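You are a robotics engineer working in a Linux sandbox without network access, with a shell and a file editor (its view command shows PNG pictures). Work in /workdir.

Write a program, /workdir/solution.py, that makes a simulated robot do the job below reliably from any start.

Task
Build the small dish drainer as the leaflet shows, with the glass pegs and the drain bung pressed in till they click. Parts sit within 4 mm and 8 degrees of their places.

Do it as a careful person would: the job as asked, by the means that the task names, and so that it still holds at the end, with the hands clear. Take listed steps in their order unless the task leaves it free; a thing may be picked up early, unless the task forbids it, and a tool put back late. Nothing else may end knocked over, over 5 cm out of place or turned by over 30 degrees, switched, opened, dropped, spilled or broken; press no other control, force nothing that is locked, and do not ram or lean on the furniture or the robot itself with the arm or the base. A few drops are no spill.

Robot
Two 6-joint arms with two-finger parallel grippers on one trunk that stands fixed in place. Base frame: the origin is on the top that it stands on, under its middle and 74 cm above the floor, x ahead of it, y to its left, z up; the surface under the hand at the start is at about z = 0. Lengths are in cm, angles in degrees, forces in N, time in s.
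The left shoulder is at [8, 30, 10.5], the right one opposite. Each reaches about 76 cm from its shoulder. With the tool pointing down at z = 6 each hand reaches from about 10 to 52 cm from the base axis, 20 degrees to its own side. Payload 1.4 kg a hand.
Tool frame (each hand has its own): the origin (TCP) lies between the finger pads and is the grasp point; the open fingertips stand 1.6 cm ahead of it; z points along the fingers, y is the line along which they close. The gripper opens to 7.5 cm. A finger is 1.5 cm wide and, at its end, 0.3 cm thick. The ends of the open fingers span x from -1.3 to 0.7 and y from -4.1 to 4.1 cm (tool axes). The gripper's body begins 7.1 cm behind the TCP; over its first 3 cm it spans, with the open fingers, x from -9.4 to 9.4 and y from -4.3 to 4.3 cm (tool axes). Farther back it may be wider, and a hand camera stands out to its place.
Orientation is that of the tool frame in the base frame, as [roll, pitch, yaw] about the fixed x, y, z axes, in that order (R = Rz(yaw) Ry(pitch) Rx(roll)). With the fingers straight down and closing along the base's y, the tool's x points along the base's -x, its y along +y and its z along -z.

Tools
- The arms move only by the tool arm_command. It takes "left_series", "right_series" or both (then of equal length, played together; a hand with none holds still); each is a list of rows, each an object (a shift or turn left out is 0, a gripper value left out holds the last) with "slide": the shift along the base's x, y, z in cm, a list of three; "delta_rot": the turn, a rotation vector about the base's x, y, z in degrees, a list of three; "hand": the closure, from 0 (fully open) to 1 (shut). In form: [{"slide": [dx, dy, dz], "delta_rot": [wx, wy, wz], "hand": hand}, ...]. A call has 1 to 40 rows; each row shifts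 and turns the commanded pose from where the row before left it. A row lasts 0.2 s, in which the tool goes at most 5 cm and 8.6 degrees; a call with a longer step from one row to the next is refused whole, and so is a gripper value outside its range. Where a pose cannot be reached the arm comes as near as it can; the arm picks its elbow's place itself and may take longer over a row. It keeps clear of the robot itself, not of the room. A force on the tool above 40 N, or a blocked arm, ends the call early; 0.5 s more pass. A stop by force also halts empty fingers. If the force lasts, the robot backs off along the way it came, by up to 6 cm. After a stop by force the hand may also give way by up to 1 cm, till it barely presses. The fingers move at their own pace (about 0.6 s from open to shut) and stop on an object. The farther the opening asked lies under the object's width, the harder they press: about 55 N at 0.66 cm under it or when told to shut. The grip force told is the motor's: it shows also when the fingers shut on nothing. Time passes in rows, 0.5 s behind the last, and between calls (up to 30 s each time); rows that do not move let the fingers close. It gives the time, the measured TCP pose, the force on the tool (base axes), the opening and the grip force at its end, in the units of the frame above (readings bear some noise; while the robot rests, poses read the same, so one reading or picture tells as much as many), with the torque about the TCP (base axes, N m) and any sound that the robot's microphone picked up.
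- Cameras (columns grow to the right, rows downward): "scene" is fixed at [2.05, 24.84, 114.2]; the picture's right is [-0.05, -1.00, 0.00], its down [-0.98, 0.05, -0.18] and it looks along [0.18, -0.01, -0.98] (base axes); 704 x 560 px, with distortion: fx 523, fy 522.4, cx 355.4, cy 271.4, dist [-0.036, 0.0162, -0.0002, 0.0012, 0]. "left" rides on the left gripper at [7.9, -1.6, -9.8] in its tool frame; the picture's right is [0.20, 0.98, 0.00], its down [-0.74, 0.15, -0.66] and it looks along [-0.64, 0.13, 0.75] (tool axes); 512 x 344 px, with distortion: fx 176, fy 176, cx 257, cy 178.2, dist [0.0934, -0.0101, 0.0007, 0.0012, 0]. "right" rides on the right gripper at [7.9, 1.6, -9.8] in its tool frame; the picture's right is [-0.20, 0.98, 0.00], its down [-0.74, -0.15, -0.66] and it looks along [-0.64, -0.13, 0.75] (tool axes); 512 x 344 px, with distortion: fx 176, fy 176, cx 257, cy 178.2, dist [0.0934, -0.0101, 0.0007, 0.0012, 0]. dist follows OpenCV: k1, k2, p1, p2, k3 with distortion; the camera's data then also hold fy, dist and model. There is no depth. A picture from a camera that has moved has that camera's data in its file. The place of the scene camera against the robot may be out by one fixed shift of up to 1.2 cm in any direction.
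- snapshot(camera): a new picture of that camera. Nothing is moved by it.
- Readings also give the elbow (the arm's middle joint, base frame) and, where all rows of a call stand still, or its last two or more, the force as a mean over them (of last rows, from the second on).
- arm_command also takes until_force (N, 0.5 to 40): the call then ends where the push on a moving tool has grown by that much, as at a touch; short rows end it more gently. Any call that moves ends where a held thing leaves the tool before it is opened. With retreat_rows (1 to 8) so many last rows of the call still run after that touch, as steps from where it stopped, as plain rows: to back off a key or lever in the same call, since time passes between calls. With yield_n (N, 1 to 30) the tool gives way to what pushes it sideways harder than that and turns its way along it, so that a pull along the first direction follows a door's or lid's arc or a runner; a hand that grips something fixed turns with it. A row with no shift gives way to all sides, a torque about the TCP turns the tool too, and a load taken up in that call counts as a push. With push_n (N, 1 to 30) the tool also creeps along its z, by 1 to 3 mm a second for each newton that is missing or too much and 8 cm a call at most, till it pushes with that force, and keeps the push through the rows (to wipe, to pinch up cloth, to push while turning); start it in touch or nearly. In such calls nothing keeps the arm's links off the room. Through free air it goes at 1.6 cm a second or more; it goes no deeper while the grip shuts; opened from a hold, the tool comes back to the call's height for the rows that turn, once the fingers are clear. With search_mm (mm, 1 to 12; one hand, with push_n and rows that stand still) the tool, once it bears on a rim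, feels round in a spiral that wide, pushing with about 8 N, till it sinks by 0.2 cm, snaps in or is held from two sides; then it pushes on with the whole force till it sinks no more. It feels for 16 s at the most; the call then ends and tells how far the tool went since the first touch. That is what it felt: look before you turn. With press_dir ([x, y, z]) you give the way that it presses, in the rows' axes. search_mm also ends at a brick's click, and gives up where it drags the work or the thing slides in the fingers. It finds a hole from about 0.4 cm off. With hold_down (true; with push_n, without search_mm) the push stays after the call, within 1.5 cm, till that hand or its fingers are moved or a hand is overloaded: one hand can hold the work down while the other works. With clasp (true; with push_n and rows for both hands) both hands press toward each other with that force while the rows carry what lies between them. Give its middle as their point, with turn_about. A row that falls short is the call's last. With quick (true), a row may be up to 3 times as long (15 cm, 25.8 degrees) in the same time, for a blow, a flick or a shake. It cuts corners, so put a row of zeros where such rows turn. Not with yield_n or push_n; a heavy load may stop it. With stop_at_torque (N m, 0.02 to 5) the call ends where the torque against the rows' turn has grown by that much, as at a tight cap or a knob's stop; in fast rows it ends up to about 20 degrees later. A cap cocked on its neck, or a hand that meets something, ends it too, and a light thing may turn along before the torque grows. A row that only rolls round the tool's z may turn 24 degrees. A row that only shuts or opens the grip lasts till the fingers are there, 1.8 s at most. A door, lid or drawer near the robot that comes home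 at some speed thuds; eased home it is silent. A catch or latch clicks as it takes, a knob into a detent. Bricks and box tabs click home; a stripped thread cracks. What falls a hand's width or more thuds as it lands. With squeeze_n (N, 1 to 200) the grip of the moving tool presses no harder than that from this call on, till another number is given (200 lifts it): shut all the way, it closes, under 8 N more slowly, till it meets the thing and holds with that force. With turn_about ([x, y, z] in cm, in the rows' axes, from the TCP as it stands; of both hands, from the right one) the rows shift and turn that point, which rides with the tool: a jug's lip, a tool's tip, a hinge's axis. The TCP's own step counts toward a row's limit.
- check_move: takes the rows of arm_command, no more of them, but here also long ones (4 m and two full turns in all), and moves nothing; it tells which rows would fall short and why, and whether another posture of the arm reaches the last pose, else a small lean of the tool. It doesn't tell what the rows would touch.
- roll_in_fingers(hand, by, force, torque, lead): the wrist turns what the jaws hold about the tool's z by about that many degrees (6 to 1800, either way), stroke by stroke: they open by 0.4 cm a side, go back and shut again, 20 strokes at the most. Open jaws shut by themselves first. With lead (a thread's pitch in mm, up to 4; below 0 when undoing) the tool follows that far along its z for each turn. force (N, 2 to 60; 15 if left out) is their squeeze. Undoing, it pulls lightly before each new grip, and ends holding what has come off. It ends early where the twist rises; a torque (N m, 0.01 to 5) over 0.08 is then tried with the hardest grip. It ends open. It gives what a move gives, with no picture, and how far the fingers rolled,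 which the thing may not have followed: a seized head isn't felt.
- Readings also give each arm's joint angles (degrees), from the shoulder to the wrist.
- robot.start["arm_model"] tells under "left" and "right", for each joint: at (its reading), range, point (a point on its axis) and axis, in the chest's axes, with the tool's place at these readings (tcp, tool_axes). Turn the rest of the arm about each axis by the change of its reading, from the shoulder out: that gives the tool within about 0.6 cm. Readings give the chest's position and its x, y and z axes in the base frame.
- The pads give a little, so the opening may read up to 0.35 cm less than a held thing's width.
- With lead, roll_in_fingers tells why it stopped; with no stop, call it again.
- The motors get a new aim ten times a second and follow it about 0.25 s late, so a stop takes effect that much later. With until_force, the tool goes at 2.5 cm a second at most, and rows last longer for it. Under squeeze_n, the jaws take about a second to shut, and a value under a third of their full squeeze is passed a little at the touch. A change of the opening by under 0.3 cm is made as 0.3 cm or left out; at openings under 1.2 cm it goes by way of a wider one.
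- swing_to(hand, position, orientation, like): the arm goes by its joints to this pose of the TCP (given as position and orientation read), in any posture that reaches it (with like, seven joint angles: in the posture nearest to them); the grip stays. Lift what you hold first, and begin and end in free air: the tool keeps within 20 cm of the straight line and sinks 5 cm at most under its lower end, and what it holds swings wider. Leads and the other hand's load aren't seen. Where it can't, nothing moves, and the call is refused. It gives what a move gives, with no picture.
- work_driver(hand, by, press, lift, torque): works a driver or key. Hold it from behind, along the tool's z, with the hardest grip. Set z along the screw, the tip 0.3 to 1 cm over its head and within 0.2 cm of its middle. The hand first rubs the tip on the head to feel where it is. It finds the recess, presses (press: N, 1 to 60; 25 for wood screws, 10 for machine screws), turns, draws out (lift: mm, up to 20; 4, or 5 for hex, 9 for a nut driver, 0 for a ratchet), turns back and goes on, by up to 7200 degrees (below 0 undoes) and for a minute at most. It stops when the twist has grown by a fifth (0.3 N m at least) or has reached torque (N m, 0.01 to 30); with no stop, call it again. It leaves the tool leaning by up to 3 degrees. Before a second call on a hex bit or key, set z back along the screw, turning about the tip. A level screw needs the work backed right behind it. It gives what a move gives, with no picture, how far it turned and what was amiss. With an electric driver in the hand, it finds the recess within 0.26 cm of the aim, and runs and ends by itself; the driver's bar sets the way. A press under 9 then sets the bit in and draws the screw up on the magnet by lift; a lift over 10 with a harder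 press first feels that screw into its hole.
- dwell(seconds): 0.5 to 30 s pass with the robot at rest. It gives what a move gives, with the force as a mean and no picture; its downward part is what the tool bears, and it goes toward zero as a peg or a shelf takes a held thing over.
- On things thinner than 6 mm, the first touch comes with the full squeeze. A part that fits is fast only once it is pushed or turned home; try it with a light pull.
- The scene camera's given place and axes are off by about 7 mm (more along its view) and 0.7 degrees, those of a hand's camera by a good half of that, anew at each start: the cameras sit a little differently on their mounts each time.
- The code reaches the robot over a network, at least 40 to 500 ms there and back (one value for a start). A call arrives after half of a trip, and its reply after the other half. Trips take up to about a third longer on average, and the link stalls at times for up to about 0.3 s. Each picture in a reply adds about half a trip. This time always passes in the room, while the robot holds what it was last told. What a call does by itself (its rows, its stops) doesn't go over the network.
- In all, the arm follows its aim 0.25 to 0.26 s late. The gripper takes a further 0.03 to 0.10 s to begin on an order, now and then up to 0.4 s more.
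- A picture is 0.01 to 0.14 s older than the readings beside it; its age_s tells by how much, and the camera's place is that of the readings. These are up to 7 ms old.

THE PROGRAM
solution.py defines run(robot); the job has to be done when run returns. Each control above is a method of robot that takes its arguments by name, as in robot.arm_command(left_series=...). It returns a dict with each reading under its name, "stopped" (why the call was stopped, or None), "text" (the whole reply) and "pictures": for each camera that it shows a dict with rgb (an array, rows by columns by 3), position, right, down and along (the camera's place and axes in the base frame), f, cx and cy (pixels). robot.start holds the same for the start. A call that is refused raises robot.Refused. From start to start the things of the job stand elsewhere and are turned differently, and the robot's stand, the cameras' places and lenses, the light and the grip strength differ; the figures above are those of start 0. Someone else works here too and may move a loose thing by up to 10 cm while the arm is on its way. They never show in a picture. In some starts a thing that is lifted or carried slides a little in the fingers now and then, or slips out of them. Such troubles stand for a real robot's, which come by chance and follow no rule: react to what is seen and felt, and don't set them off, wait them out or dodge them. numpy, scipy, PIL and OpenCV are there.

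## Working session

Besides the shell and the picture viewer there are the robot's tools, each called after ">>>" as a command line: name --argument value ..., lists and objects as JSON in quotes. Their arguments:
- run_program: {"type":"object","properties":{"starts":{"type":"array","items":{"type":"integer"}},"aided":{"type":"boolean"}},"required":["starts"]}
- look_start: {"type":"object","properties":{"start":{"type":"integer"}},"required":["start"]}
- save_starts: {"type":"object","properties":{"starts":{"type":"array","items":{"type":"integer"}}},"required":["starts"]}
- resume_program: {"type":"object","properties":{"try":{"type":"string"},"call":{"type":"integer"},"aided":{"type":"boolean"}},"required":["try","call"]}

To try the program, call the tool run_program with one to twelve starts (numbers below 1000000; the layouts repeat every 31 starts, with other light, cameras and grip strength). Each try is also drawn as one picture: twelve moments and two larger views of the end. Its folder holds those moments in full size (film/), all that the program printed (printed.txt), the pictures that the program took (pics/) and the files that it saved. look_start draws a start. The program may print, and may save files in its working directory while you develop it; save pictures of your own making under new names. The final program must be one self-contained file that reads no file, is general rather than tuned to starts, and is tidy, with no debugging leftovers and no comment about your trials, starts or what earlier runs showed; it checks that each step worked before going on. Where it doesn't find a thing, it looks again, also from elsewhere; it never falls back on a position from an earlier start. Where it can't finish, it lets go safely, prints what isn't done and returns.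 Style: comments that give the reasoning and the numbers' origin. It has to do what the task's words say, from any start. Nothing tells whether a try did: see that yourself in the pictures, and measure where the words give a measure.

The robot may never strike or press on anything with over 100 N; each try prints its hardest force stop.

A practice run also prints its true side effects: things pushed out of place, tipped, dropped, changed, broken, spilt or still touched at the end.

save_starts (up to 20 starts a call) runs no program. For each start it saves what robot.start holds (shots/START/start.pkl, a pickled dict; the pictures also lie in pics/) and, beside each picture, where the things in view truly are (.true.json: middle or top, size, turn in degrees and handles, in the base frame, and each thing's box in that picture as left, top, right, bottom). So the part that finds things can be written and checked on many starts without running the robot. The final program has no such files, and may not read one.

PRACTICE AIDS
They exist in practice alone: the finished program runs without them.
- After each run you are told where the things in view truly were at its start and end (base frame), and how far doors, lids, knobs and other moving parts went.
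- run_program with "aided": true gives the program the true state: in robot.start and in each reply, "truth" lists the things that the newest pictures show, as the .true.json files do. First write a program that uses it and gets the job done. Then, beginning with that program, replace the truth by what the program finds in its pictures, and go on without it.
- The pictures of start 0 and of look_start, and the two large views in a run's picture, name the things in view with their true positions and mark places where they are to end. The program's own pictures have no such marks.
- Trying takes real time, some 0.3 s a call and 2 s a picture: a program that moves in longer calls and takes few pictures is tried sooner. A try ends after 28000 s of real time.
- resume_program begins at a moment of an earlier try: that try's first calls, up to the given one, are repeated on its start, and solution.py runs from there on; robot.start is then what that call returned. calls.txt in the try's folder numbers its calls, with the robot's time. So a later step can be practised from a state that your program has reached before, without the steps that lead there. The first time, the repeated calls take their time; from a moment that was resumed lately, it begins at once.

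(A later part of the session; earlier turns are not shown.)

```bash
cd /workdir && sed -n 1,420p src/8_job.py
```

```text
# ---------------------------------------------------------------------------------------------
# The job
# ---------------------------------------------------------------------------------------------

# Tool places (tray frame) and headings from which the cameras see the tray and the kit.
TRAY_VIEWS = {'left': [(0, -4, 18, 0), (-8, -2, 13, -70), (8, -3, 13, 80), (0, 8, 14, 0)],
              'right': [(16, -3, 19, 75), (12, -9, 17, 0), (16, 8, 17, 135), (4, -4, 17, 75)]}
KIT_VIEWS = [(-20, -6, 20, 70), (-16, 6, 19, 10), (16, 4, 19, -25), (30, -2, 19, -50), (21, -12, 21, -75)]
# Headings and distances from which to look at the place where a part went missing.
CIRCUIT = [(0, 5), (0, -6), (48, 4), (90, 7), (0, 14), (-48, 4), (-90, 7)]
# Seconds after which a part is left for later, and the job for good. A part takes about one
# minute, or ten if it has to be picked up from a fall.
PATIENCE, LONGEST = 1200, 5000


class Job:
    def __init__(self, robot):
        self.scene, self.arms = Scene(), [Arm(robot, 'left'), Arm(robot, 'right')]
        self.arm, self.grip, self.seated, self.berths = self.arms[0], None, [], {}
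        add = self.scene.add
        add(mast_kind, None, flat(0, 0))
        for arm in self.arms:
            add(shoulder_kind, None, flat(*arm.shoulder[:2]))
        self.tray = add(tray_kind)
        self.rails = [add(rail_kind), add(rail_kind)]
        stand = add(hoop_stand_kind)
        self.hoops = [add(hoop_kind, stand, flat(x, 0, 90, 0.4)) for x in HOLES]
        self.cup = add(cup_kind)
        stand = add(peg_stand_kind)
        self.pegs = [add(peg_kind, stand, seat) for seat in PEG_SEATS]
        self.divider = add(divider_kind, add(divider_stand_kind), flat(0, 0, 0, 0.4))
        self.bung = add(bung_kind)

    # ----- moving about

    @property
    def other(self):
        return self.arms[self.arm is self.arms[0]]

    @property
    def pivot(self):
        """The lowest point that travels with the hand, in the tool frame."""
        return self.arm.load.local[:3, 3] if self.arm.load else FINGERTIP

    def overhang(self, tool):
        """How far a part that is held askew hangs below the pivot."""
        part = self.arm.load
        if not (part and part.fallen):
            return 0
        return (tool @ part.local)[2, 3] - carry(tool @ part.local, part.kind.grains)[:, 2].min()

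    def step_clear(self):
        """Away from the nearer of the mast and the other shoulder, where the robot's guard may
        have stopped the hand."""
        T = self.arm.pose
        away = min(((T[:3, 3] - point) * (1, 1, 0) for point in (0 * X, self.other.shoulder)), key=norm)
        self.arm.move(shifted(T, 5 * unit(away)))

    def travel(self, goal, height=OVER_ALL):
        """A row that falls short ends the call, so the rest of the way is then planned anew."""
        arm = self.arm
        end = arm.chain.solve(goal, pivot=self.pivot)[0]
        height += max(self.overhang(goal), self.overhang(arm.pose))
        for _ in range(2):
            reply = arm.follow(arm.route(end, height, self.pivot), rest=3)
            if reply['stopped']:
                raise Trouble(f"the arm was stopped on its way ({reply['stopped']})")
            if 'out of reach' not in reply['text']:
                return
            if 'would meet' in reply['text'] and carry(arm.pose, self.pivot)[2] > TALLEST:
                self.step_clear()

    def rise(self, height, **options):
        """Straight up till the lowest point is that high."""
        arm = self.arm
        return arm.follow(arm.climb(arm.q, height + self.overhang(arm.pose), self.pivot), **options)

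    def view_from(self, goal, height=OVER_ALL):
        """A picture from about this pose. The mast and the other arm's shoulder get a wide berth,
        since the robot's own guard does not know the errors of its readings."""
        for point, berth in ((0 * X, 16), (self.other.shoulder, 22)):
            away = (goal[:3, 3] - point) * (1, 1, 0)
            goal = shifted(goal, unit(away) * max(0, berth - norm(away)))
        self.travel(goal, height)
        return self.arm.look()

    def hover(self, goal):
        """Look down on where the tool is to go, from over all things and a little behind."""
        rise = OVER_ALL - carry(goal, self.pivot)[2]
        return self.view_from(shifted(goal, rise * (Z + 0.25 * unit(goal[:3, 0] * (1, 1, 0)))))

    def look_from(self, x, y, z, heading):
        frame = self.tray.pose @ flat(0, 0, 180 * (yaw_of(self.tray.pose) > 0))
        goal = shifted(facing(yaw_of(frame) + 90 + heading), carry(frame, (x, y, z)))
        return self.view_from(goal, min(z - 2, OVER_ALL))

    def toward(self, point, heading=0):
        """The tool at a point, its camera looking `heading` degrees aside from the arm's own line."""
        x, y, _ = point - self.arm.shoulder
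        return shifted(facing(np.arctan2(y, x) / RAD + heading), point)

    def look_at(self, point, heading=0, back=7, height=OVER_ALL):
        """From `back` cm before a point, as far as the arm has room and reach."""
        T, foot = self.toward(point, heading), self.arm.shoulder * (1, 1, 0)
        way = (point + back * T[:3, 0] - foot) * (1, 1, 0)
        T[:3, 3] = foot + unit(way) * np.clip(norm(way), 15, 41) + (height + 1.6) * Z
        view = self.view_from(T)
        self.scene.note_table(view)
        return view

    def park(self):
        """Fold the arm away to its own side, well over the table."""
        arm, side = self.arm, np.sign(self.arm.shoulder[1])
        place = arm.shoulder * (1, 1, 0) + (15, 18 * side, 21)
        for _ in range(3):
            self.travel(shifted(facing(50 * side, 20 * pose(turn=50 * side * Z)[:3, :3] @ -Y), place), 17)
            if norm(arm.pose[:3, 3] - place) < 5:
                return
            self.step_clear()
        raise Trouble(f'the {arm.side} arm could not be folded away')

    def use(self, arm):
        if arm is not self.arm:
            self.park()
            self.arm = arm
        if arm.table is None:
            self.calibrate([], TRAY_VIEWS[arm.side])

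    # ----- finding things

    def calibrate(self, views, places):
        """Correct the working arm's figures from views of the tray; more views are appended."""
        arm, tray = self.arm, self.tray
        first = arm is self.arms[0]
        calibration = Calibration(arm, tray.pose, not first)

        def add(view):
            calibration.add_tray(view, self.scene.outline(view, tray, self.groundwork))
            if first:
                tray.local = calibration.tray

        for place in places:
            views.append(self.look_from(*place))
            if len(calibration.sightings) < 3:
                calibration.add_fingers(views[-1])
            add(views[-1])
        for view in views:      # once more, now that the errors are roughly known
            add(view)
        say('cal', arm.side, np.array([f.share for f in calibration.sightings.values()]), calibration.x[:6], calibration.x[12:])  #D
        if len(calibration.sightings) < 3:
            raise Trouble(f'the {arm.side} camera could not make out the base')
        arm.table = table_colour(views)
        for view in views:
            self.scene.note_table(view)

    def find_tray(self):
        """Sets the tray's rough pose, which the calibration needs; gives the views taken."""
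        arm, views = self.arm, [self.arm.look()]
        for place in ((21, 24, 19), (22, 6, 19), (20, 44, 19)):
            views.append(self.view_from(shifted(facing(0), place)))
            arm.table = table_colour(views)
            for found in candidates(views, tray_kind.patches, 180, np.array([28, 22, 0]), 30):
                for self.tray.local in (found, found @ flat(0, 0, 180)):
                    trial = Calibration(arm, self.tray.local, False)
                    trial.add_fingers(views[-1])
                    fit = trial.add_tray(views[-1], tray_kind.outline.rows)
                    if fit.share > 0.75 and fit.count > 150:
                        return views
        raise Lost('the base was not found')

    def survey(self):
        left, self.arm = self.arms
        self.park()
        self.arm, tray = left, self.tray
        views = self.find_tray()
        self.calibrate(views, TRAY_VIEWS['left'] + KIT_VIEWS)
        tray.missing = False
        for thing in self.scene.things:
            if thing.local is None:
                self.scene.find(views, thing, tray.pose[:3, 3], 50)     # else it is searched for in its turn
                say(thing.kind.name, thing.missing or (thing.pose[:2, 3], round(yaw_of(thing.pose))), end='; ')  #D
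        say()  #D

    def search(self, thing):
        """Look for a thing round its last place and then over the whole table, with either arm."""
        say(' SEARCH', thing.kind.name)  #D
        TAG[0] = f'search {thing.kind.name}'  #D
        arms = [self.arm] if thing is self.tray else [self.arm, self.other]
        if thing.local is not None:
            arms.sort(key=lambda arm: max(55, norm((thing.pose[:3, 3] - arm.shoulder)[:2])))
        for arm in arms:
            self.use(arm)
            if not arm.load:
                arm.grip(7.5)
            if self.hunt(thing) if thing.fallen else self.sweep(thing):
                return
        raise Lost(f'the {thing.kind.name} was not found')

    def sweep(self, thing):
        """For a thing that stands on the table as it should. A part may also have been upset."""
        views, middle = [], self.tray.pose[:3, 3]
        if thing.local is not None:
            centre = thing.pose[:3, 3]
            for heading, back in CIRCUIT:
                views.append(self.look_at(centre, heading, back))
                if self.scene.find(views, thing, centre, 13):
                    return True
        for x, y in ((0, -30), (0, -42), (-14, -32), (12, -32), (17, -15), (17, 15), (0, 32)):
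            views.append(self.look_at(middle + (x, y, 0)))
            if self.scene.find(views[-3:], thing, middle + (x, y, 0), 22):
                return True
        return thing.kind in HANDLING and thing.local is not None and self.hunt(thing)

    def hunt(self, part):
        """For a part that fell. The camera circles the place, and then the likeliest places that
        this shows or else those round about, till it has had a close and convincing sight."""
        scene, kind, last = self.scene, part.kind, part.pose
        homes = [(parent, local) for parent, local in (self.origin, (self.tray, self.seat)) if parent]
        hunches = [shifted(last, -scene.drop(part, 30) * Z)] + [parent.pose @ local for parent, local in homes]
        centre = carry(last, kind.middle)
        around = [hunches[-1][:3, 3], *centre + 14 * spokes(6)]
        visited, best = [], (-np.inf, 0, last)
        for _ in range(5):
            height = max(OVER_ALL, 11 + 0.6 * kind.top)
            views = [self.look_at(centre, heading, back, height) for heading, back in CIRCUIT]
            found = scene.trace(views, part, centre, hunches + [best[2]] * bool(visited))
            visited.append(centre)
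            say(' TRACE v%d' % views[0].n, centre, *['%.0f/%.2f %s %s' % (m, s, carry(T, kind.middle).round(1), T[:3, 2]) for m, s, T in found[:3]])  #D
            places = [carry(T, kind.middle) for _, _, T in found]
            best = max(best, found[0], key=lambda entry: entry[0])
            if best is found[0] and best[1] > 0.72 and norm((places[0] - centre)[:2]) < 7:
                break
            centre = max(places[:4] + around,
                         key=lambda place: min(7, *(norm((place - old)[:2]) for old in visited)))
        part.local, part.missing = (best[2], False) if best[1] > 0.5 else (last, True)
        if not part.missing:
            self.settle(part, homes)
        return not part.missing

    def settle(self, part, homes):
        """A part that was found may be back in its stand, or in its seat. The pictures put things
        a little low, so otherwise its height is taken from what it rests on."""
        T, kind = part.pose, part.kind
        part.fallen = not upright(T)
        for parent, local in homes:
            off = inv(parent.pose @ local) @ T
            off = off @ flat(0, 0, -kind.repeat * round(yaw_of(off) / kind.repeat))
            if norm(off[:2, 3]) < 0.5 and norm(turn_of(off)) < 7 and off[2, 3] < HANDLING[kind].entry - 0.3:
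                part.parent, part.local = parent, local @ off if parent is self.tray else local
                say(' HOME', parent.kind.name, motion(off))  #D
                return
        sink = self.scene.drop(part)
        if abs(sink) < 0.8:
            part.local = shifted(T, -sink * Z)
        say(' LIES', carry(part.pose, kind.middle), part.pose[:3, 2], 'sink %.2f' % sink)  #D

    @property
    def groundwork(self):
        return [self.tray] + [rail for rail in self.rails if rail.parent is self.tray]

    def sight(self, view, thing, shift, turn, members=None):
        """Take a loose thing's place from this picture, which is what counts for a hand this near."""
        fit = self.scene.fit(view, thing, shift, turn, members)
        say(' v%d %s %.2f %d' % (view.n, thing.kind.name, fit.share, fit.count), fit.step, end='')  #D
        # A leaning hand may have too little of it in view, and it sees a hoop only edge-on.
        if fit.count < 12 or thing.kind is hoop_kind:
            return thing.pose
        if thing.kind is rail_kind and shift > 0.2 and self.scene.slid(view, thing, fit):
            raise Trouble('the rail has been moved')
        if fit.share < SURE and shift > 0.2 and abs(thing.pose[2, 3]) < 0.3:
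            if self.scene.find([view], thing, thing.pose[:3, 3], 11, max(GOOD, fit.share + 0.1)):
                say(' REFOUND from %.2f' % fit.share, end='')  #D
                raise Missing(thing)
        if fit.share < GOOD:
            if thing is self.bung and thing.pose[2, 3] > 0.5:       # on the dark tray it hardly shows
                return thing.pose
            raise Missing(thing)
        thing.local = fit.level
        return fit.seen

    def sight_tray(self, view, part, slack=1):
        """Near the cup little else shows, so for the divider the cup counts as part of the tray."""
        members = self.groundwork + [self.cup] * (part is self.divider)
        return self.sight(view, self.tray, 0.2 * slack, 0.5 * slack, members)

    def sight_site(self, view, part, slack=1):
        """The tray's pose as the parts that form this part's seat show it; they have some play."""
        tray = self.sight_tray(view, part, slack)
        site = {hoop_kind: self.rails, divider_kind: [self.cup]}.get(part.kind)
        if site:
            fit = Fit(view, self.scene.outline(view, self.tray, site), inv(view.camera) @ tray,
                      spread((0.1, 0.1, 0.03), (0.05, 0.05, 0.7), inv(self.tray.pose) @ site[0].pose))
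            say(' site %.2f %d' % (fit.share, fit.count), fit.step, end='')  #D
            if fit.share > GOOD:
                return view.camera @ fit.pose
        return tray

    def sight_held(self, view, part):
        """The part's pose in the hand. One picture tells little about depth, so the part counts as
        unmoved unless a slide (downward, with a turn between the pads) fits clearly better."""
        if part.kind is hoop_kind and not self.grip.rough:
            return part.local           # seen edge-on, and its chrome mirrors what lies behind it
        tool, rows, eye = inv(part.local), self.scene.outline(view, part), inv(view.arm.mount)
        firm = spread(0.05, (0.3, 0.3, 0.3 * (part.kind.repeat > 1) + 0.01), tool)
        loose = (firm + spread(0, 4 * Y, tool) + spread(0.7 * Z, 0)
                 + spread(0, 3 * self.grip.wire, pose(self.grip.leg * X)))
        fits = [Fit(view, rows, eye @ hold, firm) for hold in self.holds]
        fits.append(Fit(view, rows, eye @ self.holds[0], loose))
        best = np.argmax([fit.share for fit in fits] - np.r_[0, [0.02] * (len(fits) - 2), 0.1])
        say(' held', *['%.2f' % f.share for f in fits], fits[0].count, fits[0].step, fits[-1].step, end='')  #D
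        if fits[best].share < 0.5:
            return part.local
        if best == len(self.holds):
            say(' SLID', end='')  #D
            self.holds[1:] = [view.arm.mount @ fits[best].pose]
            best = -1
        part.local = self.holds[best]
        return view.arm.mount @ fits[best].pose

    # ----- taking and seating

    def choose(self, part, seat):
        """Settle on the arm, the grip and the way round in which the part goes in. If it cannot go
        in as it lies, this gives a place on the table from which it can."""
        for _ in range(4):
            arms = [(0, self.arm), (2 + 1.5 * (self.other.table is None), self.other)]
            planner = Planner(self.scene, arms, part, self.tray.pose @ seat, self.failed)
            direct = planner.to_seat()
            arm, self.grip, goal = direct or planner.to_table() or planner.to_open() or (None,) * 3
            if arm is self.arm:
                self.way_out = planner.way_out(self.grip) if self.grip.rough else None
                if direct:
                    self.seat = inv(self.tray.pose) @ goal
                return None if direct else goal
            if arm:
                self.use(arm)
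            else:
                break
        raise Lost(f'neither arm can take the {part.kind.name} as it lies')

    def reach(self, part):
        """Bring the open fingers down round a part that stands upright."""
        arm, grip, root = self.arm, self.grip, part.root
        aim = inv(root.pose) @ part.pose @ grip.pose
        TAG[0] = f'hover {part.kind.name}'  #D
        self.sight(self.hover(root.pose @ aim), root, 0.5, 3)
        arm.grip(grip.opening)
        above = (part.kind.top + 1 - carry(grip.pose, FINGERTIP)[2]) * Z
        self.travel(shifted(root.pose @ aim, above + Z))
        TAG[0] = f'near {part.kind.name}'  #D
        for _ in range(3):
            before = root.pose @ aim
            goal = self.sight(arm.look(), root, 0.25, 1.5) @ aim
            over = arm.chain.forward(arm.chain.solve(shifted(goal, above), arm.q, FINGERTIP)[0])
            arm.land(over, [FINGERTIP], 0.15, tries=4)
            if norm((goal - before)[:3, 3]) < 0.4:
                break
        if arm.miss(goal, [FINGERTIP]) > 0.45:
            raise Trouble(f'the fingers could not be brought over the {part.kind.name}')
        stopped = arm.move(goal, step=0.5, until_force=14)['stopped']
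        if (arm.pose - goal)[2, 3] > (0.6 if stopped else 1.2):
            raise Trouble('the fingers met something on their way down')
        for _ in range(2):
            if arm.miss(goal, [FINGERTIP]) > 0.4:       # they would shove it aside as they shut
                say(' DRIFT %.2f' % arm.miss(goal, [FINGERTIP]), end='')  #D
                arm.move(shifted(goal, (arm.pose - goal)[2, 3] * Z), step=0.5, until_force=10)

    def stoop(self, part):
        """The same for a part that lies. The fingertips go on till they touch what it lies on, or
        3 mm past their place; then the load is taken off them, so that they can shut."""
        arm, goal = self.arm, part.pose @ self.grip.pose
        back = self.grip.way(goal)
        arm.grip(self.grip.opening)
        self.travel(shifted(goal, 4 * back))
        arm.land(shifted(goal, 2 * back), [FINGERTIP], 0.2, tries=2)
        arm.move(shifted(goal, 0.3 * Z), step=0.5, until_force=10)
        if (arm.pose - goal)[2, 3] < 1:
            self.sink((arm.pose - goal)[2, 3] + 0.4)
        say(' stoop', motion(inv(goal) @ arm.pose), (arm.pose - goal)[:3, 3], arm.force)  #D

    def drag(self, part, goal):
        """Bear on a wedged part and slide it toward `goal`; how it then lies has to be seen."""
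        arm = self.arm
        self.stoop(part)
        arm.grip(self.grip.width)
        arm.push(3)
        arm.move(shifted(arm.pose, (goal - part.pose)[:3, 3]), step=0.5, push_n=3, press_dir=[0, 0, -1])
        say(' DRAG', (goal - part.pose)[:3, 3], arm.pose[:3, 3], arm.force)  #D
        arm.grip(self.grip.opening)
        arm.move(shifted(arm.pose, 1.5 * Z))
        part.refuted.append(part.pose)
        part.local = goal
        raise Fallen(part, 'was wedged, and had to be dragged clear')

    def take(self, part):
        arm, grip, root = self.arm, self.grip, part.root
        (self.stoop if grip.rough else self.reach)(part)
        arm.grip(0)
        if abs(arm.opening + 0.1 - grip.width) > 0.3 + 0.12 * grip.width * grip.rough or arm.opening < 0.1:
            part.refuted.append(part.pose)
            raise Fallen(part, f'was not between the fingers, which shut to {arm.opening} cm')
        part.refuted.clear()
        TAG[0] = f'shut {part.kind.name}'  #D
        view = arm.look()
        say()  #D
        if grip.rough:      # the pads have pushed it about on what it lies on
            part.fallen = True
            level = inv(part.pose) @ pose(carry(arm.pose, FINGERTIP))
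            self.scene.pin([view], part, spread((0.3, 0.3, 0.1), (1, 1, 3), level))
            say(' pinched', *['%.2f' % f['share'] for f in LOG[-1]['fits']], end='')  #D
            seen = part.pose
        else:
            seen = self.sight(view, root, 0.15, 1) @ inv(root.pose) @ part.pose
        part.parent, part.local = arm, inv(arm.pose) @ seen
        say(' raw', motion(part.local @ grip.pose), end='')  #D
        if grip.rough or part.kind is hoop_kind:
            # The pads set its plane; only the place within that plane comes from the picture.
            x, _, z, roll, pitch, yaw = motion(part.local @ grip.pose)
```

```bash
cd /workdir && sed -n 421,800p src/8_job.py
```

```text
            wire = part.local[:3, :3] @ grip.wire       # but a wire can sit at any turn about itself
            part.local = pose((x, 0, z), pitch * Y + wire * (wire @ (roll, 0, yaw))) @ inv(grip.pose)
        arm.load, arm.width, self.holds = part, arm.opening, [part.local]
        say(' shut', arm.opening, motion(part.local @ grip.pose), 'axis', arm.pose[:3, 2], 'x', arm.pose[:3, 0], arm.q)  #D

    def extract(self, part):
        """Free a part that was pinched where it lay, and see how it has settled between the pads."""
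        arm, tool = self.arm, inv(part.local)
        for shift in self.way_out:
            if shift.any():
                arm.move(shifted(arm.pose, shift), step=0.5, until_force=15)
        self.rise(OVER_ALL, step=1.2)
        TAG[0] = f'held {part.kind.name}'  #D
        view, tip = arm.look(), tool @ pose(FINGERTIP)
        doubt = spread((0.2, 0.03, 0.2), (1, 4, 1), tip) + spread(0, 3 * self.grip.wire, pose(tip[:3, 3]))
        fit = Fit(view, self.scene.outline(view, part), inv(arm.mount) @ part.local, doubt)
        say(' inhand v%d %.2f %d' % (view.n, fit.share, fit.count), motion(arm.mount @ fit.pose @ tool), arm.opening)  #D
        if fit.share > 0.5:
            part.local = arm.mount @ fit.pose
        self.holds = [part.local]

    @property
    def feet(self):
        part = self.arm.load
        return carry(part.local, [self.grip.leg * X] if self.grip.leg else part.kind.feet)

    def gauge(self, part, seat):
        """The tool pose at which the held part is in its seat, from a new picture of both."""
        view = self.arm.look()
        place, local = self.sight_site(view, part) @ seat, self.sight_held(view, part)
        say(' off', motion(inv(place) @ self.arm.pose @ local))  #D
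        return place @ inv(local)

    def offset(self, goal):
        """How far the held part is from its seat (tray axes): sideways at its middle, and upward
        at its highest foot."""
        away = (carry(self.arm.pose, self.feet) - carry(goal, self.feet)) @ self.tray.pose[:3, :3]
        return np.r_[away[:, :2].mean(0), away[:, 2].max()]

    def land(self, goal, offset, play=0.11, tries=3):
        self.arm.land(shifted(goal, self.tray.pose[:3, :3] @ offset), self.feet, play, tries)

    def lift(self, by):
        self.arm.move(shifted(self.arm.pose, by * Z), self.pivot, step=0.5)

    def sink(self, by):
        """Down at 6 mm a second, till the part touches."""
        self.arm.move(shifted(self.arm.pose, -by * Z), self.pivot, step=0.125, until_force=4)

    def stand(self, part, goal):
        """Stand the part on the rim beside its seat, which tells how far it has slid in the
        fingers. A hoop that has sagged is also pushed level on its two feet."""
        arm, how = self.arm, HANDLING[part.kind]
        height = max(self.offset(goal)[2], how.entry) + 1.2
        self.lift(height - self.offset(goal)[2])
        self.land(goal, (0.6, 0, height - 0.4), 0.2, 2)
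        self.sink(height - how.inside)
        if not self.grip.rough:     # a pinch would give
            arm.push(10 if part.kind is hoop_kind else 3)
        say(' NOTE feel %.2f' % (self.offset(goal)[2] - how.entry), motion(inv(goal @ part.local) @ arm.pose @ part.local), arm.force)  #D
        return self.offset(goal)[2] - how.entry

    def feel(self, part, goal, regrip):
        """The goal, corrected by touch. A hoop that has slid far is held by too little of its bend,
        and rolls; while it stands, the pads can part a little and take it lower down."""
        arm, slid = self.arm, self.stand(part, goal)
        if part.kind is hoop_kind and not self.grip.rough and (slid > 0.6 or regrip and slid > -0.3):
            lower = shifted(arm.pose, -slid * Z)
            arm.push(1)
            arm.grip(1.25)
            arm.move(lower, step=0.5, until_force=10)
            arm.grip(0)
            say(' NOTE regrip', arm.opening, motion(inv(lower) @ arm.pose))  #D
            slid = self.stand(part, goal)
        if abs(slid) > 0.2:
            slide = inv(arm.pose) @ shifted(arm.pose, -slid * Z)
            part.local, goal = slide @ part.local, goal @ inv(slide)
            self.holds = [part.local]
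        return goal

    def insert(self, part, seat):
        """Get the part into the mouth of its seat. The arm lands with about as much scatter as
        the seats have play, so it dips gently, and after a miss tries the next likeliest spot."""
        arm, how, aim = self.arm, HANDLING[part.kind], Aim(0.25 if self.grip.rough else 0.15)
        TAG[0] = f'over {part.kind.name}'  #D
        self.sight_site(self.hover(self.tray.pose @ seat @ inv(part.local)), part, 3)
        say()  #D
        self.travel(shifted(self.tray.pose @ seat, (how.entry + 2.5) * Z) @ inv(part.local))
        TAG[0] = f'align {part.kind.name}'  #D
        gap = 1.6       # the first dip starts high, in case the part has slid down unseen
        arm.clicked = False
        self.land(self.gauge(part, seat), (how.entry + gap) * Z, 0.3, 1)
        for attempt in range(24 if self.grip.rough else 48):
            if attempt % 2 == 0:
                goal = self.gauge(part, seat)
            self.land(goal, (how.entry + gap) * Z + aim.best)
            if norm(self.offset(goal)[:2]) > 1.5:
                raise Trouble(f'the {part.kind.name} could not be brought over its seat')
            gap = 0.5
            self.sink(self.offset(goal)[2] - how.inside + 0.45)
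            offset = self.offset(goal)
            say(' PECK', aim.best[:2], np.r_[offset, turn_of(inv(goal @ part.local) @ arm.pose @ part.local)], arm.force, arm.opening)  #D
            if offset[2] <= how.inside or how.clicks and arm.clicked:
                return goal
            if offset[2] < how.entry + 0.3:
                stop = 'rim' if offset[2] > how.entry - 0.3 else 'ribs'
                aim.missed(offset, stop if part is self.divider else None)
            if offset[2] > how.entry + 0.3 or attempt % 6 == 3:
                goal = self.feel(part, goal, regrip=attempt % 12 == 9)
            elif how.stiff and attempt % 2:
                arm.push(8, search_mm=4)
                say(' RUB', motion(inv(goal @ part.local) @ arm.pose @ part.local))  #D
                if self.offset(goal)[2] <= how.inside:
                    goal = self.gauge(part, seat)       # rubbing can turn it between the pads
                    if self.offset(goal)[2] <= how.inside:
                        return goal
            if how.clicks and arm.clicked:
                return goal
            self.lift(how.entry + 1.1 - self.offset(goal)[2])
        self.set_down(*self.origin)
        raise Trouble(f'the {part.kind.name} did not go into its seat from this grip')

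    def press(self, part, goal, hard):
        """Push a part home that has entered its seat, and take the load off again."""
        arm, how = self.arm, HANDLING[part.kind]
        VERBOSE[0] = True  #D
        if self.offset(goal)[2] > 0:
            arm.move(shifted(goal, -0.2 * Z), self.pivot, step=0.25, until_force=5)
        say(' DOWN', motion(inv(goal @ part.local) @ arm.pose @ part.local))  #D
        if self.grip.rough:     # a pinch would give; if need be the part is taken anew in its seat
            VERBOSE[0] = False  #D
            return
        if part is self.bung and not arm.clicked:       # too low to tell its rim by the height
            arm.push(10, search_mm=4)
            arm.push(1)
        # Push fits take 5 to 25 N; near 30 N the joints' friction can trip the robot's own stop.
        for force in (15, 22, 28, 30) if hard else (9, 12):
            if not (arm.clicked if how.clicks else self.offset(goal)[2] < 0.25):
                arm.push(force)
                arm.push(1)
        VERBOSE[0] = False  #D

    def let_go(self, opening, height):
        """Fingers that came in aslant leave the same way before they rise."""
        arm = self.arm
        arm.grip(opening)
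        if self.grip and self.grip.rough:
            arm.move(shifted(arm.pose, 3.5 * self.grip.way(arm.pose)), step=0.7)
        self.rise(height, step=1)

    def release(self, part, parent, local):
        part.parent, part.local, part.fallen, self.arm.load = parent, local, False, None
        self.let_go(self.grip.opening, carry(part.pose, part.kind.grains)[:, 2].max() + 1.75)

    def proudness(self, part, local):
        return carry(local, part.kind.feet)[:, 2].max() - self.seat[2, 3]

    def inspect(self, part, T):
        """Whether a part that was let go is down in its seat. Seen from beside the tool pose `T`, a
        part that stands proud shows it; a doubt is settled from the other side."""
        seat, fits = self.seat, []
        TAG[0] = f'placed {part.kind.name}'  #D
        for side in np.array([1, -1]) * np.sign(T[:3, 1] @ self.tray.pose[:3, 0]):
            aside = (7 * side * T[:3, 1] - 3 * T[:3, 0]) * (1, 1, 0)
            view = self.view_from(shifted(T, aside + (OVER_ALL - carry(T, FINGERTIP)[2]) * Z))
            fit = Fit(view, self.scene.outline(view, part),
                      inv(view.camera) @ self.sight_tray(view, part, 2) @ seat,
                      spread((0.12, 0.12, 0.45), (1, 1.5, 0.7 * (part.kind.repeat > 1))))
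            fit.local = seat @ inv(fit.guess) @ fit.pose
            height = self.proudness(part, fit.local)
            say(' placed %.2f %d' % (fit.share, fit.count), fit.step, 'height %.2f' % height)  #D
            if fit.share > 0.5 and height < HANDLING[part.kind].proud:
                return True
            fits.append(fit)
        fit = max(fits, key=lambda fit: fit.share)
        if fit.share <= 0.5:
            raise Fallen(part, 'did not stay in its seat')
        part.local = fit.local
        return False

    def attempt(self, part, seat):
        """One go at a part, from wherever it is; True once it is home."""
        how = HANDLING[part.kind]
        self.use(self.arm)
        for thing in (self.tray, part.root):
            if thing.missing:
                self.search(thing)
        standing = part.parent is self.tray and norm((part.local - seat)[:2, 3]) < 1
        if standing and not how.clicks and self.inspect(part, self.toward(part.pose[:3, 3])):
            return True
        if not self.arm.load:
            self.stopover = self.choose(part, seat)
            if not standing:
                self.origin = part.parent, part.local
            self.failed.append(self.grip)
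            if isinstance(self.grip, Drag):
                self.drag(part, self.stopover)
            self.take(part)
            if self.grip.rough:
                self.extract(part)
            elif not (standing and how.clicks):
                self.lift(how.entry + 1 if standing else how.lift)
            self.failed.pop()
        if self.stopover is not None:
            self.set_down(None, self.stopover)
            return False
        seat = self.seat
        goal = self.gauge(part, seat) if standing and how.clicks else self.insert(part, seat)
        # A hard push needs a nearly upright tool; otherwise the part is taken anew in its seat.
        hard = how.clicks and not self.grip.rough and (standing or self.arm.pose[2, 2] < -np.cos(22 * RAD))
        self.press(part, goal, hard)
        if hard and not self.arm.clicked:
            if part is self.bung:       # it may have tipped between the pads; the table rights it
                self.set_down(*self.origin)
            raise Trouble(f'the {part.kind.name} did not click')
        self.release(part, self.tray, seat)
        return how.clicks and self.arm.clicked or not self.grip.rough and self.inspect(part, self.arm.pose)

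    def install(self, part, seat):
        """Bring a part home, starting over from whatever state a trouble leaves."""
        self.origin, self.seat, self.failed, misfits = (part.parent, part.local), seat, [], 0
        for arm in self.arms:
            arm.clicked = False
        deadline = min(self.arm.time + PATIENCE, LONGEST)
        for _ in range(10):
            if self.arm.time > deadline:
                break
            try:
                say('==', part.kind.name, _, CALLS[0])  #D
                if self.attempt(part, seat):
                    self.seated.append(part)
                    return True
                say('NOTE not home')  #D
                misfits += part.parent is self.tray
                if misfits == 2:
                    misfits = 0
                    raise Fallen(part, 'does not go home, and may not lie as it seemed to')
            except Lost as trouble:
                say('\nTROUBLE', trouble)  #D
                print(f'Leaving it for now: {trouble}.')
                break
            except Trouble as trouble:
                say('\nTROUBLE', trouble)  #D
                VERBOSE[0] = False  #D
                print(f'Starting over: {trouble}.')
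                self.withdraw()
        self.free_hand()
        part.missing |= part.fallen     # the work on the others may move it
        return False

    def free_hand(self):
        """Put back what is held; failing that, lower it till it bears and let go there."""
        arm = self.arm
        for last in (False, False, True):
            try:
                if arm.load and last:
                    self.sink(arm.load.pose[2, 3] + 1)
                    part, arm.load = arm.load, None
                    raise Fallen(part, 'had to be let go on the way')
                if arm.load:
                    self.set_down(*self.origin)
            except Trouble as trouble:
                print(f'Trouble: {trouble}.')
                self.withdraw()

    def set_down(self, parent, local):
        """Let the held part go at this place, once it bears on it. On the bare table it settles in
        its own way, and has to be looked at afterwards."""
        arm, part = self.arm, self.arm.load
        place = local if parent is None else parent.pose @ local
        TAG[0] = f'set down {part.kind.name}'  #D
        self.travel(shifted(place, 3 * Z) @ inv(part.local))
        arm.land(shifted(place, 1.5 * Z) @ inv(part.local), [self.pivot], 0.3, tries=1)
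        self.sink(2.2)
        arm.push(2)
        say(' SET', motion(inv(place) @ arm.pose @ part.local), arm.force)  #D
        self.release(part, parent, local)
        part.fallen = part.missing = parent is None

    def withdraw(self):
        """Out of harm's way, with whatever is held."""
        try:
            if self.arm.load:
                self.rise(OVER_ALL, step=1)
            else:
                self.let_go(self.arm.opening + 1.2, OVER_ALL)
        except Trouble as trouble:
            print(f'Trouble: {trouble}.')

    def fill(self, parts, seats, way):
        """Seat like parts, beginning with the one that lies farthest in this direction. They can take
        each other's seats, so one that gives trouble waits till the others are out of its way."""
        waiting = sorted((part for part in parts if part not in self.seated),
                         key=lambda part: np.inf if part.root.missing else -part.pose[:3, 3] @ way)
        for part in waiting:
            if part not in self.berths:
                self.berths[part] = seats.pop(0)
            if self.install(part, self.berths[part]):
                continue
            if part.parent is not self.tray:
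                seats.insert(0, self.berths.pop(part))
            if len(parts) > 1 and waiting.count(part) < 2:
                waiting.append(part)

    def review(self):
        """Whether all is done. Later work may have upset a part that merely stands in its seat, so
        one that no longer shows there counts as not done, and gets a closer look in its next turn."""
        self.use(min(self.arms, key=lambda arm: norm(arm.shoulder - self.tray.pose[:3, 3])))
        TAG[0] = 'review'  #D
        views = [self.look_at(carry(self.tray.pose, (x, 2, 0)), heading, 5)
                 for x, heading in ((-10, 48), (-10, -48), (2, -48), (12, -48), (12, 48))]
        trays = [inv(view.camera) @ self.scene.fit(view, self.tray, 0.2, 0.5, self.groundwork).seen for view in views]
        for part in [*self.hoops, self.cup, self.divider]:
            if part in self.seated:
                share = agreement([Fit(view, self.scene.outline(view, part), tray @ part.local, spread(0.1, (2, 1, 1)))
                                   for view, tray in zip(views, trays)])
                say(' review %s %.2f' % (part.kind.name, share))  #D
                if share < 0.4:
                    self.seated.remove(part)
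        return not self.left

    @property
    def left(self):
        return [thing.kind.name for thing in self.scene.things if thing.kind in HANDLING and thing not in self.seated]

    def build(self):
        """The leaflet's steps: parts, their seats, the order of taking them, and what they rest in."""
        self.survey()
        steps = [(self.rails, [flat(-4.5, y, 0, FLOOR) for y in (9, 0)], Y, []),
                 (self.hoops, [flat(x - 4.5, 4.5, 90, FLOOR) for x in HOLES], X, self.rails),
                 ([self.cup], [flat(*FRAME[:2], 0, FLOOR)], X, []),
                 ([self.divider], [flat(*FRAME[:2], 0, FLOOR + 0.4)], X, [self.cup]),
                 (self.pegs, [flat(x, y, 0, FLOOR) for x, y, _ in SOCKETS], -X, []),
                 ([self.bung], [flat(*RING[:2], 0, FLOOR)], X, [])]
        # A part that fell out of reach may be within it once the stands round it are empty.
        for _ in range(2):
            for parts, seats, way, needs in steps:
                if all(need in self.seated for need in needs):
                    self.fill(parts, seats, way)
            if self.review():
                return


def run(robot):
    robot = Counted(robot)  #D
    job = Job(robot)
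    try:
        job.build()
        job.park()
    except Trouble as trouble:
        print(f'Giving up: {trouble}.')
    finally:  #D
        save_log(robot)  #D
    print(f"Not done: {', '.join(job.left)}." if job.left else 'All parts are in their seats.')
```

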